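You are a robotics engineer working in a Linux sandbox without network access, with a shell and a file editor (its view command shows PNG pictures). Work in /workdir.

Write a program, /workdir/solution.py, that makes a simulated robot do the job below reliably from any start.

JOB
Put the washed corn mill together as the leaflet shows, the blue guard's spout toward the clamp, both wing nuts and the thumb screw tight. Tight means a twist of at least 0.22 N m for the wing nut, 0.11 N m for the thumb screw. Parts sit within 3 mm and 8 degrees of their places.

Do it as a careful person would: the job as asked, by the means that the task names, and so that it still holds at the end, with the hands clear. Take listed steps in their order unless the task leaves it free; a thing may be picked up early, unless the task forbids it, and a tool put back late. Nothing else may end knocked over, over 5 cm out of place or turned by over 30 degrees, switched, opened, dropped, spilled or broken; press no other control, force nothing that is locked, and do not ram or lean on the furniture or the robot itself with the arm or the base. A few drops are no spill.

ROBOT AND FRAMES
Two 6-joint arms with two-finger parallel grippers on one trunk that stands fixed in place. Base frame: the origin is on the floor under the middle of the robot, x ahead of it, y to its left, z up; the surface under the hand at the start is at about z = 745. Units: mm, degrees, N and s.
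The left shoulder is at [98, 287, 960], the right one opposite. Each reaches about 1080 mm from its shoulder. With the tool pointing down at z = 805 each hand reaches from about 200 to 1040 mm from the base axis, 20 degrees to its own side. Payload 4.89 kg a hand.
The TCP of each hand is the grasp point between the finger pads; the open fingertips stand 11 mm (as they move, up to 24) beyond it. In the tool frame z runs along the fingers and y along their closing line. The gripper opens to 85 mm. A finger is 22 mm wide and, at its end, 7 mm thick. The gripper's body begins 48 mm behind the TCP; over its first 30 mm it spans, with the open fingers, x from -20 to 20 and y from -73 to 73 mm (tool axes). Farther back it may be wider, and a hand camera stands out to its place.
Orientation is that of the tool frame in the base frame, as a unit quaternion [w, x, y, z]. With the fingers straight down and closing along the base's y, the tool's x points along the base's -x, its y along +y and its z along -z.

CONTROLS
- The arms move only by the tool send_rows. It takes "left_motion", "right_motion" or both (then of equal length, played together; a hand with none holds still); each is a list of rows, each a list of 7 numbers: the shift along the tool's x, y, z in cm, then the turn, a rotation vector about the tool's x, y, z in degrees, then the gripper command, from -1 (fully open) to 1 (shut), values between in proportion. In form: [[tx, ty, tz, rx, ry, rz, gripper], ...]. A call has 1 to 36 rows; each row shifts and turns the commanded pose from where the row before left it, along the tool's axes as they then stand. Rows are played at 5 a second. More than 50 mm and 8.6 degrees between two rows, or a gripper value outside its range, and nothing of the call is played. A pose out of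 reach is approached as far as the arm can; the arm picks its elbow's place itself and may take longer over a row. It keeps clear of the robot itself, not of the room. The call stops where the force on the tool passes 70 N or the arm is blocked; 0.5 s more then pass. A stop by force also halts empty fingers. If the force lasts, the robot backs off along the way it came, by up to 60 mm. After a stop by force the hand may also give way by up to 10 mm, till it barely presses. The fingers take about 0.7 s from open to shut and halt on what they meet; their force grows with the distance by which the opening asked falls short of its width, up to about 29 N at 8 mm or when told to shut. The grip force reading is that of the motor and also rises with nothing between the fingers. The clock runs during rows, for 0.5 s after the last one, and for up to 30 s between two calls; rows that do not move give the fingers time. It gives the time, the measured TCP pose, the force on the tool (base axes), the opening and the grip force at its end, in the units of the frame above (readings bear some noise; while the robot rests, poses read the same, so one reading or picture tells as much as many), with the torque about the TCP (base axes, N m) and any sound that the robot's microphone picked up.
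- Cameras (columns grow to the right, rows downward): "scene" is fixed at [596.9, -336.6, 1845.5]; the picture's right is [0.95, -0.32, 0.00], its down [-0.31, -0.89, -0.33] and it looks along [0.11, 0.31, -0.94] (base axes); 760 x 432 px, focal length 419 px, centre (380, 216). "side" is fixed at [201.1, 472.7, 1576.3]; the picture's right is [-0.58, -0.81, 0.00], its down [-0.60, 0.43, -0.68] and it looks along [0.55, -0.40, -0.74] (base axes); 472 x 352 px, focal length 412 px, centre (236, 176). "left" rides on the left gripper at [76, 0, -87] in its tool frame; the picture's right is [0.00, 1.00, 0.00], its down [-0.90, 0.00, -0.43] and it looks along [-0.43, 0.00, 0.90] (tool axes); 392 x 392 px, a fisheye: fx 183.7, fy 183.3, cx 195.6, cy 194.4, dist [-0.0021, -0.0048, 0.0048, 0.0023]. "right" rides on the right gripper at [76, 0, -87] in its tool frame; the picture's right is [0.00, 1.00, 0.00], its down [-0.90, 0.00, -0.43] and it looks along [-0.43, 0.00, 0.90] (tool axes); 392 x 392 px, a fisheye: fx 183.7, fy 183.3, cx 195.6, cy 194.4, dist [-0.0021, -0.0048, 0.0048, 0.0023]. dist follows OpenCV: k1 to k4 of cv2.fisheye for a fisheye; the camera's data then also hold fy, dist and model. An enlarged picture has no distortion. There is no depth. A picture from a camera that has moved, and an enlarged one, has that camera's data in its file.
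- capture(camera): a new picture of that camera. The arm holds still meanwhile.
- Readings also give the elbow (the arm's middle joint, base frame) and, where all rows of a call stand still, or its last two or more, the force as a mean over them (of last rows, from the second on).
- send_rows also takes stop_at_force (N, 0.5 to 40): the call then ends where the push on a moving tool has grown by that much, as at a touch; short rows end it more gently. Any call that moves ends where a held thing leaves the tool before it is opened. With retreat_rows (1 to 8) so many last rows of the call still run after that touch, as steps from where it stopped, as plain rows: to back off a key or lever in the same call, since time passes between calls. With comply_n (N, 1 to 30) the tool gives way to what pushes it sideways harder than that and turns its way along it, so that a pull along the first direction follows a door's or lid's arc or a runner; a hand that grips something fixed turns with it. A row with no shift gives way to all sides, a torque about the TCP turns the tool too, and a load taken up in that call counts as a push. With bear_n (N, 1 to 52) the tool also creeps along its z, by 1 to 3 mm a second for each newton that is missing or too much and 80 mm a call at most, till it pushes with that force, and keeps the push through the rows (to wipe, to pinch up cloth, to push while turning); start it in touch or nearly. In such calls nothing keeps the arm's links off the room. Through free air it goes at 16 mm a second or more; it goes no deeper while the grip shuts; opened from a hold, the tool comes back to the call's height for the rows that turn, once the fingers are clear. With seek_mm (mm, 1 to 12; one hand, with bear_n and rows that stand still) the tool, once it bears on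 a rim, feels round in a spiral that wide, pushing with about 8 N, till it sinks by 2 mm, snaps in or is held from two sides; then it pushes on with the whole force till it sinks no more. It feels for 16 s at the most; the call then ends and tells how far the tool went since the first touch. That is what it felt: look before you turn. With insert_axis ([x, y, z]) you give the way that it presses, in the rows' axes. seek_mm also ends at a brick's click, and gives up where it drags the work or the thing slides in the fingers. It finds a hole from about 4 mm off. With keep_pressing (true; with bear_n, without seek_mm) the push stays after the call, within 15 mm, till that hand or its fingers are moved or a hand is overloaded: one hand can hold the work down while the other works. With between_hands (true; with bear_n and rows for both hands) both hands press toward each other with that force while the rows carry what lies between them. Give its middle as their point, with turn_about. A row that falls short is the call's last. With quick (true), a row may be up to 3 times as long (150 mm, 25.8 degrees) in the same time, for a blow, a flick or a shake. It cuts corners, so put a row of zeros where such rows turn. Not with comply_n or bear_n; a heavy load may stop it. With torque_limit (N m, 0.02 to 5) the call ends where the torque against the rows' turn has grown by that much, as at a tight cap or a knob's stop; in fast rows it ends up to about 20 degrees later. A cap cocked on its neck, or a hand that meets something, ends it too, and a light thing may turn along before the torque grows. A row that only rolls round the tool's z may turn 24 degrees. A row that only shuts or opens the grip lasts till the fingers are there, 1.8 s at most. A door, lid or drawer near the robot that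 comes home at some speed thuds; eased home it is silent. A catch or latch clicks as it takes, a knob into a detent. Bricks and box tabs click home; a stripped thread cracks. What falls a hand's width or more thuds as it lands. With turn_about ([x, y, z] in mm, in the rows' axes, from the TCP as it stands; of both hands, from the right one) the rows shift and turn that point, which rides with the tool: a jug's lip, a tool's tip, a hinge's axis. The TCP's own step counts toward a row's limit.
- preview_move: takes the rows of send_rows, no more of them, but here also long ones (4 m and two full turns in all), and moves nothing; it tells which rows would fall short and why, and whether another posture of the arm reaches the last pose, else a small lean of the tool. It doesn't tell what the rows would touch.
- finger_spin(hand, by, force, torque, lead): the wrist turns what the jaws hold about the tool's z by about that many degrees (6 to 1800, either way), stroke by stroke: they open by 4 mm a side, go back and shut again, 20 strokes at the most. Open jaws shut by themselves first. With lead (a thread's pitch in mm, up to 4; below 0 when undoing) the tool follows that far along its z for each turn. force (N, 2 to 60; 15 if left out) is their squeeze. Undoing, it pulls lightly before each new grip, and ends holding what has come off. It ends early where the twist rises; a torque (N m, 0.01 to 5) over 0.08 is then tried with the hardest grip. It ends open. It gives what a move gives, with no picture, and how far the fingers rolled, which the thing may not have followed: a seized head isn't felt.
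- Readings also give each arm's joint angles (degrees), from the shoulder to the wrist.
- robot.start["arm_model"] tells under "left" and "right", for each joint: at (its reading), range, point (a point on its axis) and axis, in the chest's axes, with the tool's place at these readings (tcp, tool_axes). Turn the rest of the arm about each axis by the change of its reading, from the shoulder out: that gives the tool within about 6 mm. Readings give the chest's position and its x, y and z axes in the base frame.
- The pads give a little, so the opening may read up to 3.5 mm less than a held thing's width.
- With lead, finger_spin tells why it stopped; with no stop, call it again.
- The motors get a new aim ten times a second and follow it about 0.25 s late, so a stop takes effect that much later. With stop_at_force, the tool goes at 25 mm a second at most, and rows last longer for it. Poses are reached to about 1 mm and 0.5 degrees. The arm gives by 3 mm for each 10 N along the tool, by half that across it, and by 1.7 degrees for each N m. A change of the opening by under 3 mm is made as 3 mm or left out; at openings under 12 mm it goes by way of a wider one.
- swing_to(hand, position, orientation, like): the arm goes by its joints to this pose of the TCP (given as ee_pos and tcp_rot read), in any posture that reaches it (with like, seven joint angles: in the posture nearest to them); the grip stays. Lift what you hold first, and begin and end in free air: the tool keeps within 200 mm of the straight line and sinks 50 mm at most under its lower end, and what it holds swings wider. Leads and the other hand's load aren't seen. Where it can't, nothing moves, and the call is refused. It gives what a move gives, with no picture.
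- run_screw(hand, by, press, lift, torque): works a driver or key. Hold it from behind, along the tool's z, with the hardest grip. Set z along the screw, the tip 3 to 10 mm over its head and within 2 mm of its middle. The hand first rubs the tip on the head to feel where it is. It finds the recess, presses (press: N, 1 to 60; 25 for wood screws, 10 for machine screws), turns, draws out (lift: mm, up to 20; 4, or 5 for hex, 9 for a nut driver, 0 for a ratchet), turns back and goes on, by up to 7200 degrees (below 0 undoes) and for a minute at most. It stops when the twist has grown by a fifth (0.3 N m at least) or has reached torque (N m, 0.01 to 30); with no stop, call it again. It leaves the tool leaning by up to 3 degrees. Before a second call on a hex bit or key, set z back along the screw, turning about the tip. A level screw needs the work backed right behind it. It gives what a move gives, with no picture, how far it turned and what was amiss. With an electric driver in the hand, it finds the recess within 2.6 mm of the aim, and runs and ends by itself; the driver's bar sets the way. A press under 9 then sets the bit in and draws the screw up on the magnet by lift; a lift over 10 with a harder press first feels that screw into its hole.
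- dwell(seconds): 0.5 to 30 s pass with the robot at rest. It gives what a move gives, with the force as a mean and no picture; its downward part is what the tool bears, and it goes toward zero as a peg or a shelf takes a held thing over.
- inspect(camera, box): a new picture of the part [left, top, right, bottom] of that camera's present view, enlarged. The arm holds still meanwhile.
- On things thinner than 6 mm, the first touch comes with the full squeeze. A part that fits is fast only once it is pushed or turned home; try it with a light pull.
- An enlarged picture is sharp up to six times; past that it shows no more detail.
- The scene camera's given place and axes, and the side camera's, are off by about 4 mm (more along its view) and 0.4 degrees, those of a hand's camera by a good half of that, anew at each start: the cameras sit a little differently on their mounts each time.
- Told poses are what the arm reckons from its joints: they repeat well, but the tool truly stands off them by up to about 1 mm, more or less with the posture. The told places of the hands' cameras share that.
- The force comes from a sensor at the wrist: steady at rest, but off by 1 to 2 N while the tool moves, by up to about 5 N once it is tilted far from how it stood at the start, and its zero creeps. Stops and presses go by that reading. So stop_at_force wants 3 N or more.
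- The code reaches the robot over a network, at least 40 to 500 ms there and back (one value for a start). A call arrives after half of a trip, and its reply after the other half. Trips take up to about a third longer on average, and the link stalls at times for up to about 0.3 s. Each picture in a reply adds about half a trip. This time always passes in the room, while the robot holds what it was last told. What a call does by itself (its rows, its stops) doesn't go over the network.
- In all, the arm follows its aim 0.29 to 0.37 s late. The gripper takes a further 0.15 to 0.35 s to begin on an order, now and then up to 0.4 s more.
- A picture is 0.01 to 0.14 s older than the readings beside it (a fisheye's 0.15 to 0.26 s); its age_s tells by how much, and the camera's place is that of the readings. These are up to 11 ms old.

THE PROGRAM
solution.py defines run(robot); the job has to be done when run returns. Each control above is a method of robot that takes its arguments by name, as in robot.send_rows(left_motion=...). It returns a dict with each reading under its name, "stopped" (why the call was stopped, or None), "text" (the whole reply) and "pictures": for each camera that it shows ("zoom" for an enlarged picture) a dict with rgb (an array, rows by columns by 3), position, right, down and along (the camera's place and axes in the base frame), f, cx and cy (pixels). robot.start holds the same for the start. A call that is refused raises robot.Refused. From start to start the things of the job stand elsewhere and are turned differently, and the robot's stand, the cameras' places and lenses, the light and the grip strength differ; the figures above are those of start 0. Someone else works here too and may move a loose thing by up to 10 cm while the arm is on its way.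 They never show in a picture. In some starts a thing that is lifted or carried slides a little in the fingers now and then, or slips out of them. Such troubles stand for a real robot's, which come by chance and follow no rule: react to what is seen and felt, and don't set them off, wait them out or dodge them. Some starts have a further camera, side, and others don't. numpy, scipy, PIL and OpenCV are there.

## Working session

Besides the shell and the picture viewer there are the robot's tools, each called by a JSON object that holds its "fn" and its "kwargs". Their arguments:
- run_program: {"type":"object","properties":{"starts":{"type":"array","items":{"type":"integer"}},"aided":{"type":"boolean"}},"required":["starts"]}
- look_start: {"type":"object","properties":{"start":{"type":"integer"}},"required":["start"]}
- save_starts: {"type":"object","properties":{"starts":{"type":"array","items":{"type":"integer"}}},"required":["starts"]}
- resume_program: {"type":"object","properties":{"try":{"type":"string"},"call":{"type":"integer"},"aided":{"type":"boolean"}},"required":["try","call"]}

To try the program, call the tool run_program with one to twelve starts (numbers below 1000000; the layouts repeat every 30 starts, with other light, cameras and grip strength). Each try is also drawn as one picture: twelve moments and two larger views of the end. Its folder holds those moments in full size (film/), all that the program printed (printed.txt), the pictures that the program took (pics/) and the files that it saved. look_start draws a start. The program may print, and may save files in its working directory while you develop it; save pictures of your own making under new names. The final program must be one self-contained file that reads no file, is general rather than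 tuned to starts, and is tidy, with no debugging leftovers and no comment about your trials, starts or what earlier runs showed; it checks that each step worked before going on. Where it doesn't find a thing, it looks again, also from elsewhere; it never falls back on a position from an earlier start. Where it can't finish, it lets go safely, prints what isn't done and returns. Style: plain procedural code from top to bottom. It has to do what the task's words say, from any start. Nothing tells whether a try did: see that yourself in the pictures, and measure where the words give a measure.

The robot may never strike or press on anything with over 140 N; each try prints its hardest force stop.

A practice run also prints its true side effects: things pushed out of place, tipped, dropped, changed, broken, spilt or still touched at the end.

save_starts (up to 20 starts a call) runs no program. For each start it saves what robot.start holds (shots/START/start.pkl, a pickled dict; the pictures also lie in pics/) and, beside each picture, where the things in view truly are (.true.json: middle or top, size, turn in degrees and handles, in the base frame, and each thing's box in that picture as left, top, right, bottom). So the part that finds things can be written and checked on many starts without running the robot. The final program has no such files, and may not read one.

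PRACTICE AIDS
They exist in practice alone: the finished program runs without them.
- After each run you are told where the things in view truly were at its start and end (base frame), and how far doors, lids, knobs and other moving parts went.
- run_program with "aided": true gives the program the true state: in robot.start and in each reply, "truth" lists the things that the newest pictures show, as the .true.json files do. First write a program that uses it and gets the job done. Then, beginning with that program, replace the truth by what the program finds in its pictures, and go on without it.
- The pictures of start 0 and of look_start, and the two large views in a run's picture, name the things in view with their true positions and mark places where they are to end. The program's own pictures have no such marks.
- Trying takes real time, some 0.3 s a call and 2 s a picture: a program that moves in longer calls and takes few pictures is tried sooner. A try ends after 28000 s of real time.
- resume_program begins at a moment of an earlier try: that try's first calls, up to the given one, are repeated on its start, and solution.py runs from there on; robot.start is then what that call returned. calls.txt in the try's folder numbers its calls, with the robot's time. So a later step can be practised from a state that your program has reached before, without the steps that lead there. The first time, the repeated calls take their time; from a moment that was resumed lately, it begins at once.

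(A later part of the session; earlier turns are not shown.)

{"fn": "run_program", "kwargs": {"starts": [124,96,97,101,104,109]}}

```text
start 124: the program ran to its end; ended at 774 s after 395 calls; force stops 0; side effects: none; picture: runs/056_start124/film.png
truly, at the start (base frame, mm): mill body middle [880.0, -82.0, 826.0], turned 12.0 degrees; auger middle [871.0, -240.0, 769.0], turned 88.0 degrees; ring burr middle [789.0, 320.0, 758.0], turned 93.0 degrees; hub burr middle [835.0, 210.0, 763.0], turned -90.0 degrees; meal guard middle [876.0, 90.0, 765.0], turned 2.0 degrees; thrust ring middle [882.0, -471.0, 757.0], turned -157.0 degrees; mill spring middle [868.0, -397.0, 761.0], turned 52.0 degrees; thrust cup middle [1055.0, -355.0, 751.0], turned 3.0 degrees; mill yoke middle [980.0, 220.0, 779.0], turned 0.0 degrees; spacer sleeve middle [692.0, 339.0, 753.0], turned 87.0 degrees; fibre washer middle [755.0, 180.0, 766.0], turned -90.0 degrees; spacer sleeve middle [923.0, 349.0, 760.0], turned -13.0 degrees; fibre washer middle [755.0, 120.0, 766.0], turned -90.0 degrees; mill hopper middle [780.0, -329.0, 796.0], turned 90.0 degrees; wing nut middle [944.0, 280.0, 764.0], turned 82.0 degrees; wing nut middle [923.0, 174.0, 764.0], turned 176.0 degrees
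truly, at the end (base frame, mm): mill body middle [771.0, -72.0, 826.0], turned 119.0 degrees; auger middle [747.0, -31.0, 824.0], turned -72.0 degrees; ring burr middle [748.0, -30.0, 843.0], turned 59.0 degrees; hub burr middle [748.0, -31.0, 857.0], turned -69.0 degrees; meal guard middle [849.0, 151.0, 781.0], turned 120.0 degrees; thrust ring middle [882.0, -471.0, 757.0], turned -157.0 degrees; mill spring middle [868.0, -397.0, 761.0], turned 52.0 degrees; thrust cup middle [1055.0, -355.0, 751.0], turned 3.0 degrees; mill yoke middle [980.0, 220.0, 779.0], turned 0.0 degrees; spacer sleeve middle [692.0, 339.0, 753.0], turned 87.0 degrees; fibre washer middle [755.0, 180.0, 766.0], turned -90.0 degrees; spacer sleeve middle [923.0, 349.0, 760.0], turned -13.0 degrees; fibre washer middle [755.0, 120.0, 766.0], turned -90.0 degrees; mill hopper middle [780.0, -329.0, 796.0], turned 90.0 degrees; wing nut middle [944.0, 280.0, 764.0], turned 83.0 degrees; wing nut middle [923.0, 174.0, 764.0], turned 176.0 degrees
   call 245 STOPPED stopped in row 5 (left hand): the held thing left the tool; the commanded pose is now the measured one
STOPPED RuntimeError('the guard could not be found')
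fitted 3 picks [1, 0, 0, 2, 1, 1, 1, 0, 0, 0, 0, 0, 0, 0, 0, 0, 0] t 773.9 calls 395 cpu 214 wall 873 in calls {'send_rows': 308, 'inspect': 107, 'capture': 1}

start 96: the program ran to its end; ended at 1810 s after 872 calls; force stops 0; side effects: none; picture: runs/056_start96/film.png
truly, at the start (base frame, mm): mill body middle [865.0, -52.0, 826.0], turned -90.0 degrees; auger middle [1016.0, -344.0, 768.0], turned 148.0 degrees; ring burr middle [842.0, 322.0, 758.0], turned -30.0 degrees; hub burr middle [746.0, 344.0, 763.0], turned -175.0 degrees; meal guard middle [840.0, 149.0, 765.0], turned -104.0 degrees; thrust ring middle [782.0, -435.0, 757.0], turned -147.0 degrees; mill spring middle [873.0, -416.0, 761.0], turned -177.0 degrees; thrust cup middle [800.0, -239.0, 760.0], turned -103.0 degrees; mill yoke middle [980.0, 220.0, 779.0], turned 0.0 degrees; spacer sleeve middle [779.0, 273.0, 769.0], turned 8.0 degrees; fibre washer middle [755.0, 180.0, 766.0], turned -90.0 degrees; spacer sleeve middle [719.0, -72.0, 769.0], turned 57.0 degrees; fibre washer middle [755.0, 120.0, 766.0], turned -90.0 degrees; mill hopper middle [780.0, -329.0, 796.0], turned 90.0 degrees; wing nut middle [919.0, 232.0, 764.0], turned 79.0 degrees; wing nut middle [1054.0, 201.0, 755.0], turned -163.0 degrees
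truly, at the end (base frame, mm): mill body middle [849.0, -38.0, 826.0], turned 151.0 degrees; auger middle [808.0, -14.0, 824.0], turned 105.0 degrees; ring burr middle [807.0, -14.0, 843.0], turned -29.0 degrees; hub burr middle [808.0, -14.0, 857.0], turned -168.0 degrees; meal guard middle [816.0, -19.0, 850.0], turned 151.0 degrees; thrust ring middle [807.0, -13.0, 870.0], turned -86.0 degrees; mill spring middle [806.0, -13.0, 880.0], turned -128.0 degrees; thrust cup middle [807.0, -14.0, 893.0], turned -152.0 degrees; mill yoke middle [807.0, -15.0, 894.0], turned -29.0 degrees; spacer sleeve middle [770.0, -82.0, 854.0], turned -10.0 degrees; spacer sleeve middle [846.0, 54.0, 854.0], turned 26.0 degrees; fibre washer middle [769.0, -82.0, 881.0], turned -100.0 degrees; mill hopper middle [737.0, 25.0, 807.0], turned -93.0 degrees; wing nut middle [846.0, 54.0, 893.0], turned -37.0 degrees; wing nut middle [769.0, -82.0, 893.0], turned 158.0 degrees; thumb screw middle [807.0, -15.0, 925.0], turned 97.0 degrees
fitted 16 picks [1, 1, 1, 2, 3, 1, 1, 2, 1, 1, 1, 1, 1, 1, 1, 1, 1] t 1809.5 calls 872 cpu 354 wall 2009 in calls {'send_rows': 1234, 'inspect': 154, 'capture': 1}

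start 97: the program ran to its end; ended at 1755 s after 853 calls; force stops 0; side effects: none; picture: runs/056_start97/film.png
truly, at the start (base frame, mm): mill body middle [786.0, -20.0, 826.0], turned 133.0 degrees; auger middle [691.0, -310.0, 768.0], turned -141.0 degrees; ring burr middle [785.0, 400.0, 758.0], turned -90.0 degrees; hub burr middle [785.0, 310.0, 763.0], turned -90.0 degrees; meal guard middle [830.0, 185.0, 765.0], turned 81.0 degrees; thrust ring middle [821.0, -414.0, 757.0], turned -106.0 degrees; mill spring middle [836.0, -312.0, 761.0], turned -74.0 degrees; thrust cup middle [1034.0, -293.0, 751.0], turned -175.0 degrees; mill yoke middle [968.0, 354.0, 777.0], turned 106.0 degrees; spacer sleeve middle [668.0, 338.0, 769.0], turned 168.0 degrees; fibre washer middle [705.0, 280.0, 766.0], turned -90.0 degrees; spacer sleeve middle [676.0, 391.0, 769.0], turned -83.0 degrees; fibre washer middle [705.0, 220.0, 766.0], turned -90.0 degrees; mill hopper middle [730.0, -229.0, 796.0], turned 90.0 degrees; wing nut middle [895.0, 450.0, 759.0], turned -88.0 degrees; wing nut middle [867.0, 265.0, 764.0], turned 28.0 degrees
truly, at the end (base frame, mm): mill body middle [784.0, -21.0, 826.0], turned 133.0 degrees; auger middle [752.0, 15.0, 824.0], turned 118.0 degrees; ring burr middle [752.0, 15.0, 843.0], turned -108.0 degrees; hub burr middle [752.0, 15.0, 857.0], turned -149.0 degrees; meal guard middle [759.0, 7.0, 850.0], turned 134.0 degrees; thrust ring middle [752.0, 15.0, 870.0], turned -57.0 degrees; mill spring middle [752.0, 15.0, 880.0], turned -55.0 degrees; thrust cup middle [752.0, 15.0, 893.0], turned -106.0 degrees; mill yoke middle [752.0, 14.0, 894.0], turned 133.0 degrees; spacer sleeve middle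 [809.0, 68.0, 854.0], turned 124.0 degrees; fibre washer middle [809.0, 68.0, 881.0], turned -110.0 degrees; spacer sleeve middle [694.0, -38.0, 854.0], turned -111.0 degrees; fibre washer middle [694.0, -38.0, 881.0], turned -84.0 degrees; mill hopper middle [696.0, 74.0, 807.0], turned -118.0 degrees; wing nut middle [809.0, 67.0, 893.0], turned 142.0 degrees; wing nut middle [695.0, -38.0, 893.0], turned -39.0 degrees
   call 352 STOPPED stopped in row 3 (left hand): the held thing left the tool; the commanded pose is now the measured one
   call 711 STOPPED stopped in row 2 (right hand): the held thing left the tool; the commanded pose is now the measured one
fitted 16 picks [0, 1, 1, 1, 1, 1, 1, 3, 1, 1, 1, 1, 2, 1, 1, 1, 1] t 1754.8 calls 853 cpu 283 wall 1884 in calls {'send_rows': 1195, 'inspect': 149, 'capture': 1}

start 101: the program ran to its end; ended at 1723 s after 825 calls; force stops 0; side effects: none; picture: runs/056_start101/film.png
truly, at the start (base frame, mm): mill body middle [862.0, -248.0, 826.0], turned 8.0 degrees; auger middle [980.0, -543.0, 812.0], turned 22.0 degrees; ring burr middle [756.0, 217.0, 758.0], turned 174.0 degrees; hub burr middle [833.0, 135.0, 763.0], turned 101.0 degrees; meal guard middle [806.0, 19.0, 765.0], turned 70.0 degrees; thrust ring middle [783.0, -554.0, 757.0], turned -64.0 degrees; mill spring middle [921.0, -593.0, 761.0], turned -80.0 degrees; thrust cup middle [710.0, -304.0, 760.0], turned 46.0 degrees; mill yoke middle [930.0, 120.0, 779.0], turned 0.0 degrees; spacer sleeve middle [693.0, 197.0, 769.0], turned -177.0 degrees; fibre washer middle [705.0, 80.0, 766.0], turned -90.0 degrees; spacer sleeve middle [641.0, 233.0, 753.0], turned 65.0 degrees; fibre washer middle [705.0, 20.0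, 766.0], turned -90.0 degrees; mill hopper middle [730.0, -429.0, 796.0], turned 90.0 degrees; wing nut middle [855.0, 250.0, 759.0], turned -72.0 degrees; wing nut middle [883.0, 31.0, 764.0], turned 121.0 degrees
truly, at the end (base frame, mm): mill body middle [731.0, -188.0, 826.0], turned 136.0 degrees; auger middle [696.0, -155.0, 824.0], turned -173.0 degrees; ring burr middle [696.0, -154.0, 843.0], turned 136.0 degrees; hub burr middle [697.0, -156.0, 857.0], turned 98.0 degrees; meal guard middle [704.0, -162.0, 850.0], turned 136.0 degrees; thrust ring middle [697.0, -156.0, 870.0], turned 25.0 degrees; mill spring middle [696.0, -156.0, 880.0], turned -13.0 degrees; thrust cup middle [697.0, -155.0, 893.0], turned 56.0 degrees; mill yoke middle [697.0, -155.0, 894.0], turned -44.0 degrees; spacer sleeve middle [642.0, -211.0, 854.0], turned 151.0 degrees; fibre washer middle [751.0, -99.0, 881.0], turned -111.0 degrees; spacer sleeve middle [752.0, -99.0, 854.0], turned -43.0 degrees; fibre washer middle [642.0, -211.0, 881.0], turned -107.0 degrees; mill hopper middle [638.0, -99.0, 807.0], turned -84.0 degrees; wing nut middle [751.0, -99.0, 893.0], turned 130.0 degrees; wing nut middle [642.0, -211.0, 893.0], turned 113.0 degrees
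fitted 16 picks [1, 1, 1, 1, 1, 1, 1, 2, 1, 1, 1, 1, 1, 1, 1, 1, 1] t 1723.0 calls 825 cpu 256 wall 1850 in calls {'send_rows': 1211, 'inspect': 152, 'capture': 1}

start 104: the program ran to its end; ended at 1599 s after 835 calls; force stops 0; side effects: none; picture: runs/056_start104/film.png
truly, at the start (base frame, mm): mill body middle [860.0, -74.0, 826.0], turned 89.0 degrees; auger middle [723.0, -152.0, 769.0], turned -103.0 degrees; ring burr middle [795.0, 311.0, 758.0], turned -91.0 degrees; hub burr middle [793.0, 221.0, 763.0], turned -91.0 degrees; meal guard middle [831.0, 97.0, 765.0], turned -154.0 degrees; thrust ring middle [872.0, -469.0, 757.0], turned -30.0 degrees; mill spring middle [773.0, -461.0, 761.0], turned -8.0 degrees; thrust cup middle [862.0, -237.0, 760.0], turned -111.0 degrees; mill yoke middle [957.0, 320.0, 779.0], turned 178.0 degrees; spacer sleeve middle [651.0, 315.0, 753.0], turned -93.0 degrees; fibre washer middle [713.0, 192.0, 766.0], turned -91.0 degrees; spacer sleeve middle [689.0, 263.0, 769.0], turned -137.0 degrees; fibre washer middle [712.0, 132.0, 766.0], turned -91.0 degrees; mill hopper middle [730.0, -318.0, 796.0], turned 89.0 degrees; wing nut middle [862.0, 223.0, 764.0], turned -74.0 degrees; wing nut middle [955.0, 121.0, 764.0], turned -7.0 degrees
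truly, at the end (base frame, mm): mill body middle [793.0, -74.0, 826.0], turned 135.0 degrees; auger middle [758.0, -39.0, 824.0], turned -1.0 degrees; ring burr middle [758.0, -39.0, 843.0], turned -105.0 degrees; hub burr middle [758.0, -39.0, 857.0], turned -94.0 degrees; meal guard middle [765.0, -47.0, 850.0], turned 135.0 degrees; thrust ring middle [758.0, -39.0, 870.0], turned -5.0 degrees; mill spring middle [758.0, -40.0, 880.0], turned 24.0 degrees; thrust cup middle [758.0, -39.0, 893.0], turned -97.0 degrees; mill yoke middle [759.0, -41.0, 894.0], turned 135.0 degrees; spacer sleeve middle [814.0, 15.0, 854.0], turned -81.0 degrees; fibre washer middle [704.0, -95.0, 881.0], turned -96.0 degrees; spacer sleeve middle [703.0, -95.0, 854.0], turned -165.0 degrees; fibre washer middle [814.0, 15.0, 881.0], turned -101.0 degrees; mill hopper middle [701.0, 18.0, 807.0], turned -31.0 degrees; wing nut middle [704.0, -95.0, 893.0], turned -56.0 degrees; wing nut middle [814.0, 15.0, 893.0], turned -36.0 degrees
fitted 16 picks [1, 1, 1, 1, 1, 1, 1, 3, 1, 1, 1, 1, 1, 1, 1, 1, 1] t 1598.8 calls 835 cpu 296 wall 1813 in calls {'send_rows': 1122, 'inspect': 141, 'capture': 1}

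start 109: the program ran to its end; ended at 1700 s after 830 calls; force stops 0; side effects: none; picture: runs/056_start109/film.png
truly, at the start (base frame, mm): mill body middle [843.0, -16.0, 826.0], turned 24.0 degrees; auger middle [803.0, -281.0, 768.0], turned 93.0 degrees; ring burr middle [785.0, 350.0, 758.0], turned -90.0 degrees; hub burr middle [788.0, 275.0, 763.0], turned -79.0 degrees; meal guard middle [795.0, 165.0, 765.0], turned 180.0 degrees; thrust ring middle [849.0, -453.0, 757.0], turned -177.0 degrees; mill spring middle [944.0, -413.0, 761.0], turned 23.0 degrees; thrust cup middle [971.0, -194.0, 758.0], turned -5.0 degrees; mill yoke middle [930.0, 270.0, 779.0], turned 0.0 degrees; spacer sleeve middle [643.0, 342.0, 753.0], turned 90.0 degrees; fibre washer middle [705.0, 230.0, 766.0], turned -90.0 degrees; spacer sleeve middle [716.0, 366.0, 769.0], turned 156.0 degrees; fibre washer middle [705.0, 170.0, 766.0], turned -90.0 degrees; mill hopper middle [730.0, -279.0, 796.0], turned 90.0 degrees; wing nut middle [866.0, 400.0, 759.0], turned 82.0 degrees; wing nut middle [1056.0, 216.0, 755.0], turned -97.0 degrees
truly, at the end (base frame, mm): mill body middle [742.0, -13.0, 826.0], turned -30.0 degrees; auger middle [784.0, -37.0, 824.0], turned 90.0 degrees; ring burr middle [784.0, -36.0, 843.0], turned -90.0 degrees; hub burr middle [784.0, -36.0, 857.0], turned -90.0 degrees; meal guard middle [775.0, -31.0, 850.0], turned -30.0 degrees; thrust ring middle [784.0, -37.0, 870.0], turned 154.0 degrees; mill spring middle [785.0, -37.0, 880.0], turned 36.0 degrees; thrust cup middle [784.0, -36.0, 893.0], turned 18.0 degrees; mill yoke middle [784.0, -37.0, 894.0], turned -30.0 degrees; spacer sleeve middle [745.0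, -105.0, 854.0], turned 11.0 degrees; fibre washer middle [822.0, 32.0, 881.0], turned -96.0 degrees; spacer sleeve middle [823.0, 31.0, 854.0], turned 101.0 degrees; fibre washer middle [746.0, -104.0, 881.0], turned -123.0 degrees; mill hopper middle [854.0, -77.0, 807.0], turned 67.0 degrees; wing nut middle [745.0, -105.0, 893.0], turned -52.0 degrees; wing nut middle [822.0, 31.0, 893.0], turned -126.0 degrees
fitted 16 picks [1, 1, 1, 2, 1, 1, 1, 1, 1, 1, 1, 1, 1, 1, 1, 1, 1] t 1699.5 calls 830 cpu 309 wall 1814 in calls {'send_rows': 1099, 'inspect': 151, 'capture': 1}
```

```bash
cd /workdir; tail -22 runs/056_start124/log.txt | cut -c1-220; ./py tools/odd.py 056 | cut -c1-170 | grep -v slid | head -50
```

```text
 418.0 plan    hub burr left pick [835.37 208.82 788.37] yaw 150.4 tilt 180.0 place [747.51 -31.06 882.27] yaw 165.2 tilt 180.0 wide 48 48 cost 1.2
 422.2 centre  hub burr  moved [ 0.05  0.09 -0.  ] [0. 0. 0.] share 0.85 1 snap 27
   428.0 shut off [ 0.38  0.23 -0.23] want 26.0 [835.2, 209.3, 788.6] F [-0.2, 0.0, 1.5] M [0.06, -0.08, 0.01] open 26.1 | 
 428.0 held    [ 0.26  0.27 -0.  ] [ 0.22 -0.01  1.1 ] shown [ 0.31  0.03 -0.78] [-0.25 -0.43 -0.6 ] 0.80
 435.6 centre  auger  moved [ 0.07 -0.85 -0.02] [0.  0.  5.4] share 0.63 1 snap 29
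   445.3 probe 0 height -0.1 [747.6, -31.9, 882.4] F [-0.9, 0.4, 3.4] M [-0.05, -0.02, 0.02] open 26.1 | 
 454.6 mill    [-0.16  0.47 -0.65] [0. 0. 0.] 1393 0.57
 454.6 check   hub burr  off [-1.01 -0.28  0.73] yaw 5.7 tilt 0.0 share 0.72 2 snap 30
 454.6 FITTED 2 hub burr
CHECKPOINT 03 call 231 t 459.9
 467.4 option  tilt 0 length 1081 share 0.75
 467.4 option  tilt 180 length 1062 share 0.71
 467.4 locate  guard [886.03  88.65 753.99] yaw 2.9 tilt 0.0 moved [-1.   -0.48  0.55] [0.  0.  0.1] share 0.75 2 snap 32
 467.4 plan    guard left pick [886.03  88.64 776.36] yaw 32.9 tilt 180.0 place [747.38 -30.57 861.4 ] yaw 149.3 tilt 180.0 wide 83 83 cost 1.9
 474.8 centre  guard  moved [ 0.2   0.21 -0.07] [0. 0. 0.] share 0.83 1 snap 34
   480.5 shut off [-0.22  0.28 -1.  ] want 60.7 [886.2, 88.5, 777.3] F [0.5, 0.7, 3.2] M [-0.12, 0.03, 0.01] open 61.5 | 
 480.5 held    [-1.   -0.08 -0.  ] [-0.22 -0.03  0.4 ] shown [ 0.62 -0.08 -1.03] [0.28 0.3  0.3 ] 0.83
   call 245 STOPPED stopped in row 5 (left hand): the held thing left the tool; the commanded pose is now the measured one
 492.7 option  tilt 0 length 69 share 0.05
 492.7 option  tilt 176 length 76 share 0.05
 492.7 locate  guard [877.38  82.66 767.49] yaw -73.9 tilt 175.6 moved [12.38  8.84 -7.51] [-147.9   97.8    4.8] share 0.05 2 snap 36
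STOPPED RuntimeError('the guard could not be found')
== 056_start101
  12 1136.3 mill [0.31 0.44 4.28] [0. 0. -0.6] 206 0.50
  tight 12/13:0.42 12/13:0.4 12/11:0.21
== 056_start104
  tight 12/13:0.44 12/13:0.37 12/11:0.2
== 056_start109
  00 340.2 locate auger [867.9 -240.58 768.73] yaw -29.5 tilt 90.4 moved [-0.36 -0.33 0.48] [29.3 51.2 0.8] share 0.35 2 snap 12
  15 1619.6 locate hopper [731.06 -235.51 796.77] yaw -3.6 tilt 88.4 moved [-1.09 -4.28 1.63] [-2.8 -6.9 -3.9] share 0.14 2 snap 129
  tight 12/13:0.43 12/13:0.41 11/11:0.19
== 056_start124
  03 call 245 STOPPED stopped in row 5 (left hand): the held thing left the tool; the commanded pose is now the measured one
  03 492.7 locate guard [877.38 82.66 767.49] yaw -73.9 tilt 175.6 moved [12.38 8.84 -7.51] [-147.9 97.8 4.8] share 0.05 2 snap 36
  03 STOPPED RuntimeError('the guard could not be found')
  tight
== 056_start96
  03 505.8 centre guard moved [-4.82 -0.81 -0.69] [0. 0. 0.] share 0.03 1 snap 32
  03 514.1 locate guard [836.22 129.55 777.42] yaw 70.2 tilt 167.2 moved [-7.88 -27.32 0.3 ] [-162.7 47. 11.2] share 0.10 2 snap 33
  tight 12/13:0.4 12/13:0.4 12/11:0.18
== 056_start97
  01 293.9 locate ring burr [776.01 400.19 762.59] yaw 20.1 tilt 178.2 moved [-8.53 0.14 -0.57] [-161.5 -75.3 -0.2] share 0.06 2 snap 8
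  08 call 352 STOPPED stopped in row 3 (left hand): the held thing left the tool; the commanded pose is now the measured one
  14 call 711 STOPPED stopped in row 2 (right hand): the held thing left the tool; the commanded pose is now the measured one
  14 1459.1 probe 1 height 10.7 [732.2, 9.8, 955.0] F [-1.3, -0.8, 3.5] M [-0.11, 0.35, 0.08] open 31.8 |
  14 1466.2 probe 2 height -0.2 [729.3, 8.4, 944.3] F [0.4, -3.9, 2.9] M [-0.05, 0.34, 0.16] open 31.8 |
  tight 12/13:0.41 12/13:0.34 12/11:0.2
```

View /workdir/runs/056_start124/film.png

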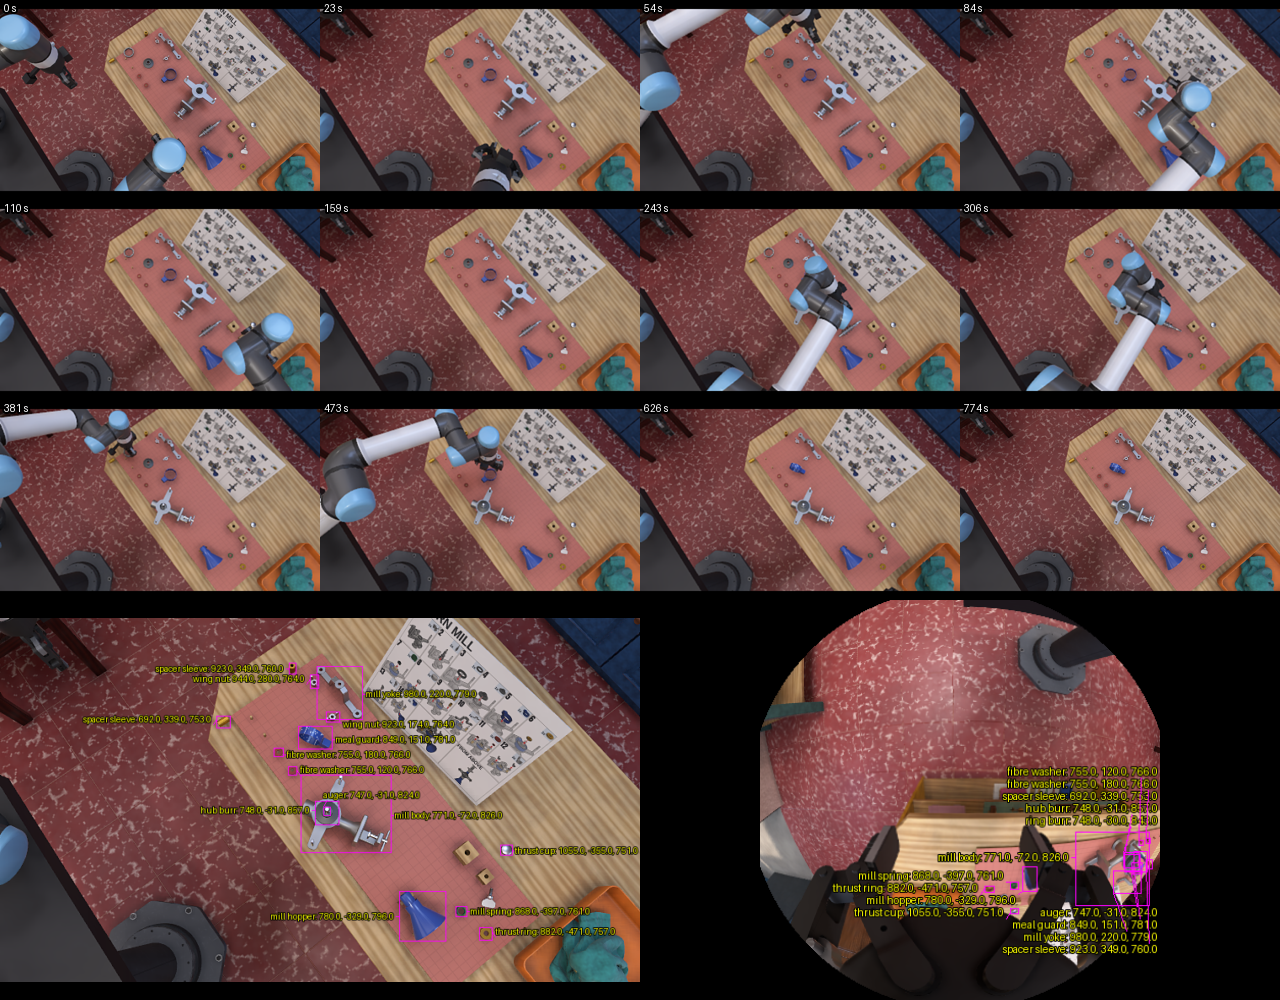

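```bash
cd /workdir; wc -l src/*; cat src/20_parts.py
```

```text
   177 src/10_geom.py
   175 src/20_parts.py
   197 src/30_fit.py
   275 src/40_arm.py
   231 src/50_look.py
   233 src/55_find.py
   129 src/60_handle.py
   269 src/65_move.py
   108 src/68_body.py
   140 src/70_steps.py
    80 src/75_threads.py
    50 src/80_run.py
  2064 total
# ---------------------------------------------------------------- the parts (mm; z is up as fitted)

UPRIGHT, ALONG_X, ON_EDGE = np.eye(4), turn(Y, 90), turn(X, 90)
STUDS = (78.0, -78.0)
ANY_WAY = None


def body_solids():
    """The barrel's axis is z, the hopper socket points along x and the clamp the other way."""
    half = [(34 * np.cos(a), 34 * np.sin(a)) for a in np.linspace(-1.153, 1.153, 18)]
    half += [(11, 83.6), (9.5, 87.1), (6, 88.6), (-6, 88.6), (-9.5, 87.1), (-11, 83.6)]
    level = shift(z=55) @ ALONG_X
    return [lathe([(0, 0), (24, 0), (24, 5.7), (15.5, 9.7), (15.5, 22), (21.5, 27), (21.5, 77), (0, 77)]),
            slab(half + [(-x, -y) for x, y in half], 77, 85),
            lathe([(15.8, 55), (19, 84), (19, 85, 6), (19, 89, 6), (15.8, 89)]),
            rod(18.9, 20, 57.8, level, 13.7),
            lathe([(0, -20), (13, -20), (13, -63.5), (18, -81.5), (0, -81.5)], level),
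            box(-91.2, -81.5, -34, 34, 0, 80.5), box(-140.8, -91.2, -13, 13, 0, 11),
            box(-140.8, -131.6, -13, 13, 11, 68.4),
            lathe([(0, -154), (4, -154), (4, -111), (11, -111), (11, -108), (0, -108)], level),
            rod(2.5, -26, 26, shift(-149.5, 0, 55) @ ON_EDGE),
            *[lathe([(0, 85), (3.9, 85), (3.9, 143), (2.9, 144), (0, 144)], shift(y=y)) for y in STUDS]]


def auger_solids():
    return [lathe([(0, 0), (4.9, 0), (5.9, 2), (5.9, 24.7), (13.9, 24.7), (13.9, 27.7), (9, 27.7),
                   (9, 82.8), (6, 83.8), (6, 91.4), (5.7, 91.4, 4), (5.7, 107.3, 4), (5.5, 107.3),
                   (5.5, 131), (4, 134), (0, 134)]),
            coil(11.2, 3.6, 29.7, 81.3, 3.61)]


def ring_burr_solids():
    return [lathe([(19.5, 0, 6), (27, 0), (27, 8.4), (19.5, 8.4, 6)]),
            *[box(23, 27, -0.75, 0.75, 7, 8.9, turn(Z, a)) for a in range(0, 360, 10)]]


def yoke_solids():
    under, over = [(67, 0), (28.5, 0), (20.4, 35.9), (10, 38.4)], [(67, 7.1), (35.4, 7.1), (25.4, 45.7), (10, 48.9)]
    bar = [[(a, -7.6, b), (a, 7.6, b), (c, 7.6, d), (c, -7.6, d)] for (a, b), (c, d) in zip(under, over)]
    bar = np.array([[(67, 0, 0)] * 4, *bar, [(10, 0, 38.4)] * 4], float)
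    return [rod(11.7, 36.9, 50.5, bore=3.9), *[carry(turn(Z, a), bar) for a in (90, -90)],
            *[rod(11.85, 0, 9.3, shift(y=y), 4.4) for y in STUDS]]


def wing_nut_solids():
    wing = [(7.5, 2.3), (14.1, 4.1), (19.8, 15.2), (18, 20.2), (12, 20.7), (7.5, 10.8)]
    return [rod(8.5, 0, 10.1, bore=4.2), *[slab(wing, -1.75, 1.75, turn(Z, a) @ ON_EDGE) for a in (0, 180)]]


def thumb_screw_solids():
    head = [(3.5, 23.6), (15.6, 32.9), (15.6, 41.7), (14.1, 44.6), (11.4, 46.3)]
    return [lathe([(0, 0), (2.7, 0), (3.7, 1), (3.7, 18.5), (8, 18.5), (8, 23.6), (0, 23.6)]),
            slab(head + [(-x, z) for x, z in head[::-1]], -2.15, 2.15, ON_EDGE)]


def hopper_solids():
    return [lathe([(12.2, 0), (12.4, 0), (13.4, 2), (13.4, 25.6), (17.9, 25.6), (17.9, 45), (43.2, 95.7),
                   (41.1, 95.7), (14.9, 45)])]


def pinch(z, width, depths, headings=ANY_WAY, slope=0, x=0, cost=0):
    """A place to pinch a part: the width there, how far the tips may reach past it, and the closing line."""
    return (x, 0, z), width, depths, headings, slope, cost


def kind(solids, step, colour, fold, lies, pinches, rests=(0,), rights=0, hinges=ANY_WAY, two_sided=False, mistakes=()):
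    """A kind of part.

    fold: how many turns about z fit alike (24 for a round part). lies: the attitudes in which it may be found.
    rests: the tilts at which it may be set down, tipped about lines with the headings hinges; it falls upright
    from as far as rights. mistakes: turns that hardly change its looks."""
    return dict(model=make_model(solids, step), colour=colour, fold=fold, lies=lies, pinches=pinches,
                rests=rests, rights=rights, hinges=hinges, two_sided=two_sided, mistakes=mistakes)


def tipped(*degrees, axis=X):
    """Attitudes of a part that is tipped by these angles."""
    return list(turn(axis, degrees))


KINDS = {
    "body": kind(body_solids(), 1.0, "steel", 1, [UPRIGHT], [pinch(55, 26, (14, 10), (90,), x=-56)]),
    "hopper": kind(hopper_solids(), 1.0, "blue", 24, tipped(90, 72, 180), [pinch(36.5, 35.8, (12, 8))], (72,)),
    "yoke": kind(yoke_solids(), 1.0, "steel", 2, tipped(0, 90, axis=Y),
                 [pinch(44, 23.4, (6, 3), (0,)), pinch(44, 26.5, (8,), (0,), 22, cost=3),
                  pinch(43.7, 13.6, (9, 6), (0,), 90, cost=2)], (0, 22, 95), 22, (90,)),
    "auger": kind(auger_solids(), 0.8, "steel", 24, [UPRIGHT, *ALONG_X @ turn(Z, np.arange(3) * 120)],
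                  [pinch(100, 11.4, (9, 6, 4), (0, 90)), pinch(100, 13.5, (9, 6, 4), (-12, 12, 78, 102), cost=0.4),
                   pinch(100, 14.5, (6, 4), (-22, 22, 68, 112), cost=1), pinch(100, 15, (9, 6), (45, 135), cost=4),
                   pinch(55, 29.6, (7, 4), cost=2)], (90,),
                  mistakes=tipped(60, 120, 180, 240, 300, axis=Z)),
    "guard": kind([rod(30.35, 0, 21.6, bore=28.3), box(-51.9, -30.5, -11.75, 11.75, 0, 18.5)], 0.6, "blue", 1,
                  [UPRIGHT], [pinch(11, 60.7, (7, 4), (60, 75, 90, 105, 120)),
                              pinch(10, 23.5, (6, 3), (90,), x=-42, cost=2)], (0, 30, 58), 58, (90,),
                  mistakes=tipped(180)),
    "hub burr": kind([lathe([(6.5, 0.85, 4), (27, 0.85), (27, 5.9), (13, 10), (12.95, 19), (6.5, 19, 4)])], 0.6,
                     "steel", 4, tipped(0, 137, 180), [pinch(14.5, 26, (3.5, 2)), pinch(3.5, 54, (8, 5, 2), cost=3)],
                     (0, 35, 62), 62),
    "ring burr": kind(ring_burr_solids(), 0.6, "steel", 6, [UPRIGHT], [pinch(4.5, 47, (3, 2, 0.5), (0, 60, 120))],
                      (0, 35, 72), 72, (0, 60, 120), mistakes=tipped(180)),
    "thumb screw": kind(thumb_screw_solids(), 0.6, "steel", 2, tipped(0, 106, 76),
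                        [pinch(37, 4.3, (8, 4), (90,)), pinch(37, 31.2, (4, 2.5, 1.5), (0,), cost=1),
                         pinch(6, 7.4, (6, 4), cost=3)],
                        (104,), 0, (0,)),
    "wing nut": kind(wing_nut_solids(), 0.6, "steel", 2, tipped(0, 90, 120, 180),
                     [pinch(5, 17, (3, 2), (90,)), pinch(5, 17, (3, 2), (72, 108), cost=1),
                      pinch(15, 39.6, (6, 2), (0,), cost=2), pinch(10, 20, (7, 3), (0,), 90, cost=6)],
                     (0, 32, 122), 32, (0,)),
    "cup": kind([lathe([(0, 7), (6.1, 7), (6.1, 0), (12.45, 0), (12.45, 11.3), (7.5, 12.4), (0, 13)])], 0.6, "steel",
                24, tipped(0, 90, 180), [pinch(5.5, 25, (6, 3.5, 2)), pinch(3, 25, (2,), cost=1)], (0, 45, 90), 45,
                mistakes=tipped(180)),
    "sleeve": kind([rod(8.9, 0.3, 29.7, bore=4.4)], 0.6, "brass", 24, tipped(0, 90),
                   [pinch(15, 18, (6, 3, 0))], (0, 90), two_sided=True),
    "thrust ring": kind([rod(13.7, 0, 5.9, bore=6.1)], 0.6, "brass", 24, tipped(0, 90),
                        [pinch(3, 27.4, (6, 2, 1, 0))], (0, 55), 55, two_sided=True),
    "spring": kind([lathe([(8.4, 1.8), (9.4, 0.8), (9.9, 0.8), (10.9, 1.8), (10.9, 11.8), (9.9, 12.8), (9.4, 12.8),
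                           (8.4, 11.8)])], 0.6, "green", 24, tipped(0, 90), [pinch(7, 22, (5, 3))], (0, 40), 40,
                   two_sided=True),
    "washer": kind([rod(11, 0.4, 3.5, bore=4.4)], 0.6, "red", 24, [UPRIGHT, shift(z=10)],
                   [pinch(2, 22, (5, 1.2, 0.6))], (0, 55), 55, two_sided=True),
}
PAIRS = ("wing nut", "sleeve", "washer")


def step(part, mate, seat, focus, radius, lead, drop=0, guided=0, push=5):
    """A step of the leaflet: a part goes to its seat, a pose in the frame of its mate.

    focus, radius: the piece of the mate by which the part is aimed. lead: how far before its seat
    the part is clear of all else. drop: how far before its seat it is let go. guided: from how far
    it finds its own way if it sticks. push: the force (N) at which it counts as stuck."""
    return dict(part=part, mate=mate, seat=seat, focus=focus, radius=radius, lead=lead, drop=drop,
                guided=guided, push=push)


STEPS = [step("auger", "body", shift(z=3), (0, 0, 87), 40, 88, 7, guided=40, push=10),
         step("ring burr", "body", shift(z=85), (0, 0, 87), 40, 54),
         step("hub burr", "auger", shift(z=90.5), (0, 0, 112), 28, 44, guided=9),
         step("guard", "body", shift(z=85), (0, 0, 87), 50, 54),
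         step("thrust ring", "auger", shift(z=110), (0, 0, 122), 20, 25, guided=12),
         step("spring", "auger", shift(z=116), (0, 0, 125), 18, 19),
         step("cup", "auger", shift(z=129.5), (0, 0, 130), 15, 5),
         *[step("sleeve", "body", shift(0, y, 85), (0, y, 130), 22, 60, 20, guided=48) for y in STUDS],
         step("yoke", "body", shift(z=115), (0, 0, 130), 90, 30, guided=12),
         *[step("washer", "body", shift(0, y, 124.5), (0, y, 134), 18, 20, 6, guided=13) for y in STUDS],
         *[step("wing nut", "body", shift(0, y, 137), (0, y, 136), 18, 7) for y in STUDS],
         step("thumb screw", "yoke", shift(z=40), (0, 0, 44), 25, 10.5),
         step("hopper", "body", shift(33, 0, 55.5) @ ALONG_X, (57, 0, 55), 30, 25, guided=8)]

# home: height in the body when tight. tips: the finger tips' height above that. wide: their opening between strokes.
THREADS = {"wing nut": dict(home=128.5, tips=4, width=17, wide=48, twist=0.33),
           "thumb screw": dict(home=148, tips=34, width=4.3, wide=42, twist=0.17)}
PITCH = 1.25

# Colours as log(red / green) and log(blue / green), less those of the mat.
PALETTE = {"mat": (0, 0), "wood": (-0.21, -0.22), "steel": (-0.33, 0.04), "blue": (-0.33, 0.4),
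           "brass": (-0.14, -0.55), "green": (-0.6, -0.24), "red": (0.17, -0.02)}

PAD = make_model([slab([(11, -37.5), *[(7 + 4 * np.cos(a), 4 * np.sin(a) - 4) for a in np.radians(np.arange(5) * 22.5)],
                        *[(-7 - 4 * np.sin(a), 4 * np.cos(a) - 4) for a in np.radians(np.arange(5) * 22.5)],
                        (-11, -37.5)], -6.8, 0, ON_EDGE)], 0.6)

# The bench's frame lies in the middle of the mat's top, x away from the robot.
MAT_HALF, MAT_THICK = np.array([150, 430]), 9
TABLE_TOP = 745
MAT = make_model([box(-150, 150, -430, 430, -MAT_THICK, 0)], 6)
# The stands and pegs on the mat, the tray beside it and the leaflet are only there to be kept clear of.
FIXTURES = make_model([lathe([(7, 0), (20, 0, 4), (20, 24, 4), (7, 24)], shift(100, -210)),
                       lathe([(4.5, 0), (15, 0, 4), (15, 14, 4), (4.5, 14)], shift(100, -280)),
                       *[rod(3.5, 0, 14, shift(-110, y)) for y in (330, 390)],
                       *[rod(6.5, 0, 10, shift(-110, y)) for y in (210, 270)],
                       box(-106, -64, -210, -202, 0, 29), box(-106, -98, -210, -202, 29, 39),
                       box(-72, -64, -210, -202, 29, 39), box(-122, -110, -290, -280, 0, 10),
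                       box(-60, -48, -290, -280, 0, 10)], 1.0)
TRAY = make_model([box(20, 335, -720, -462, -MAT_THICK, 75)], 6)
LEAFLET = make_model([box(0, 3, -210, 210, 0, 297, turn(Y, 29.5))], 4)
```

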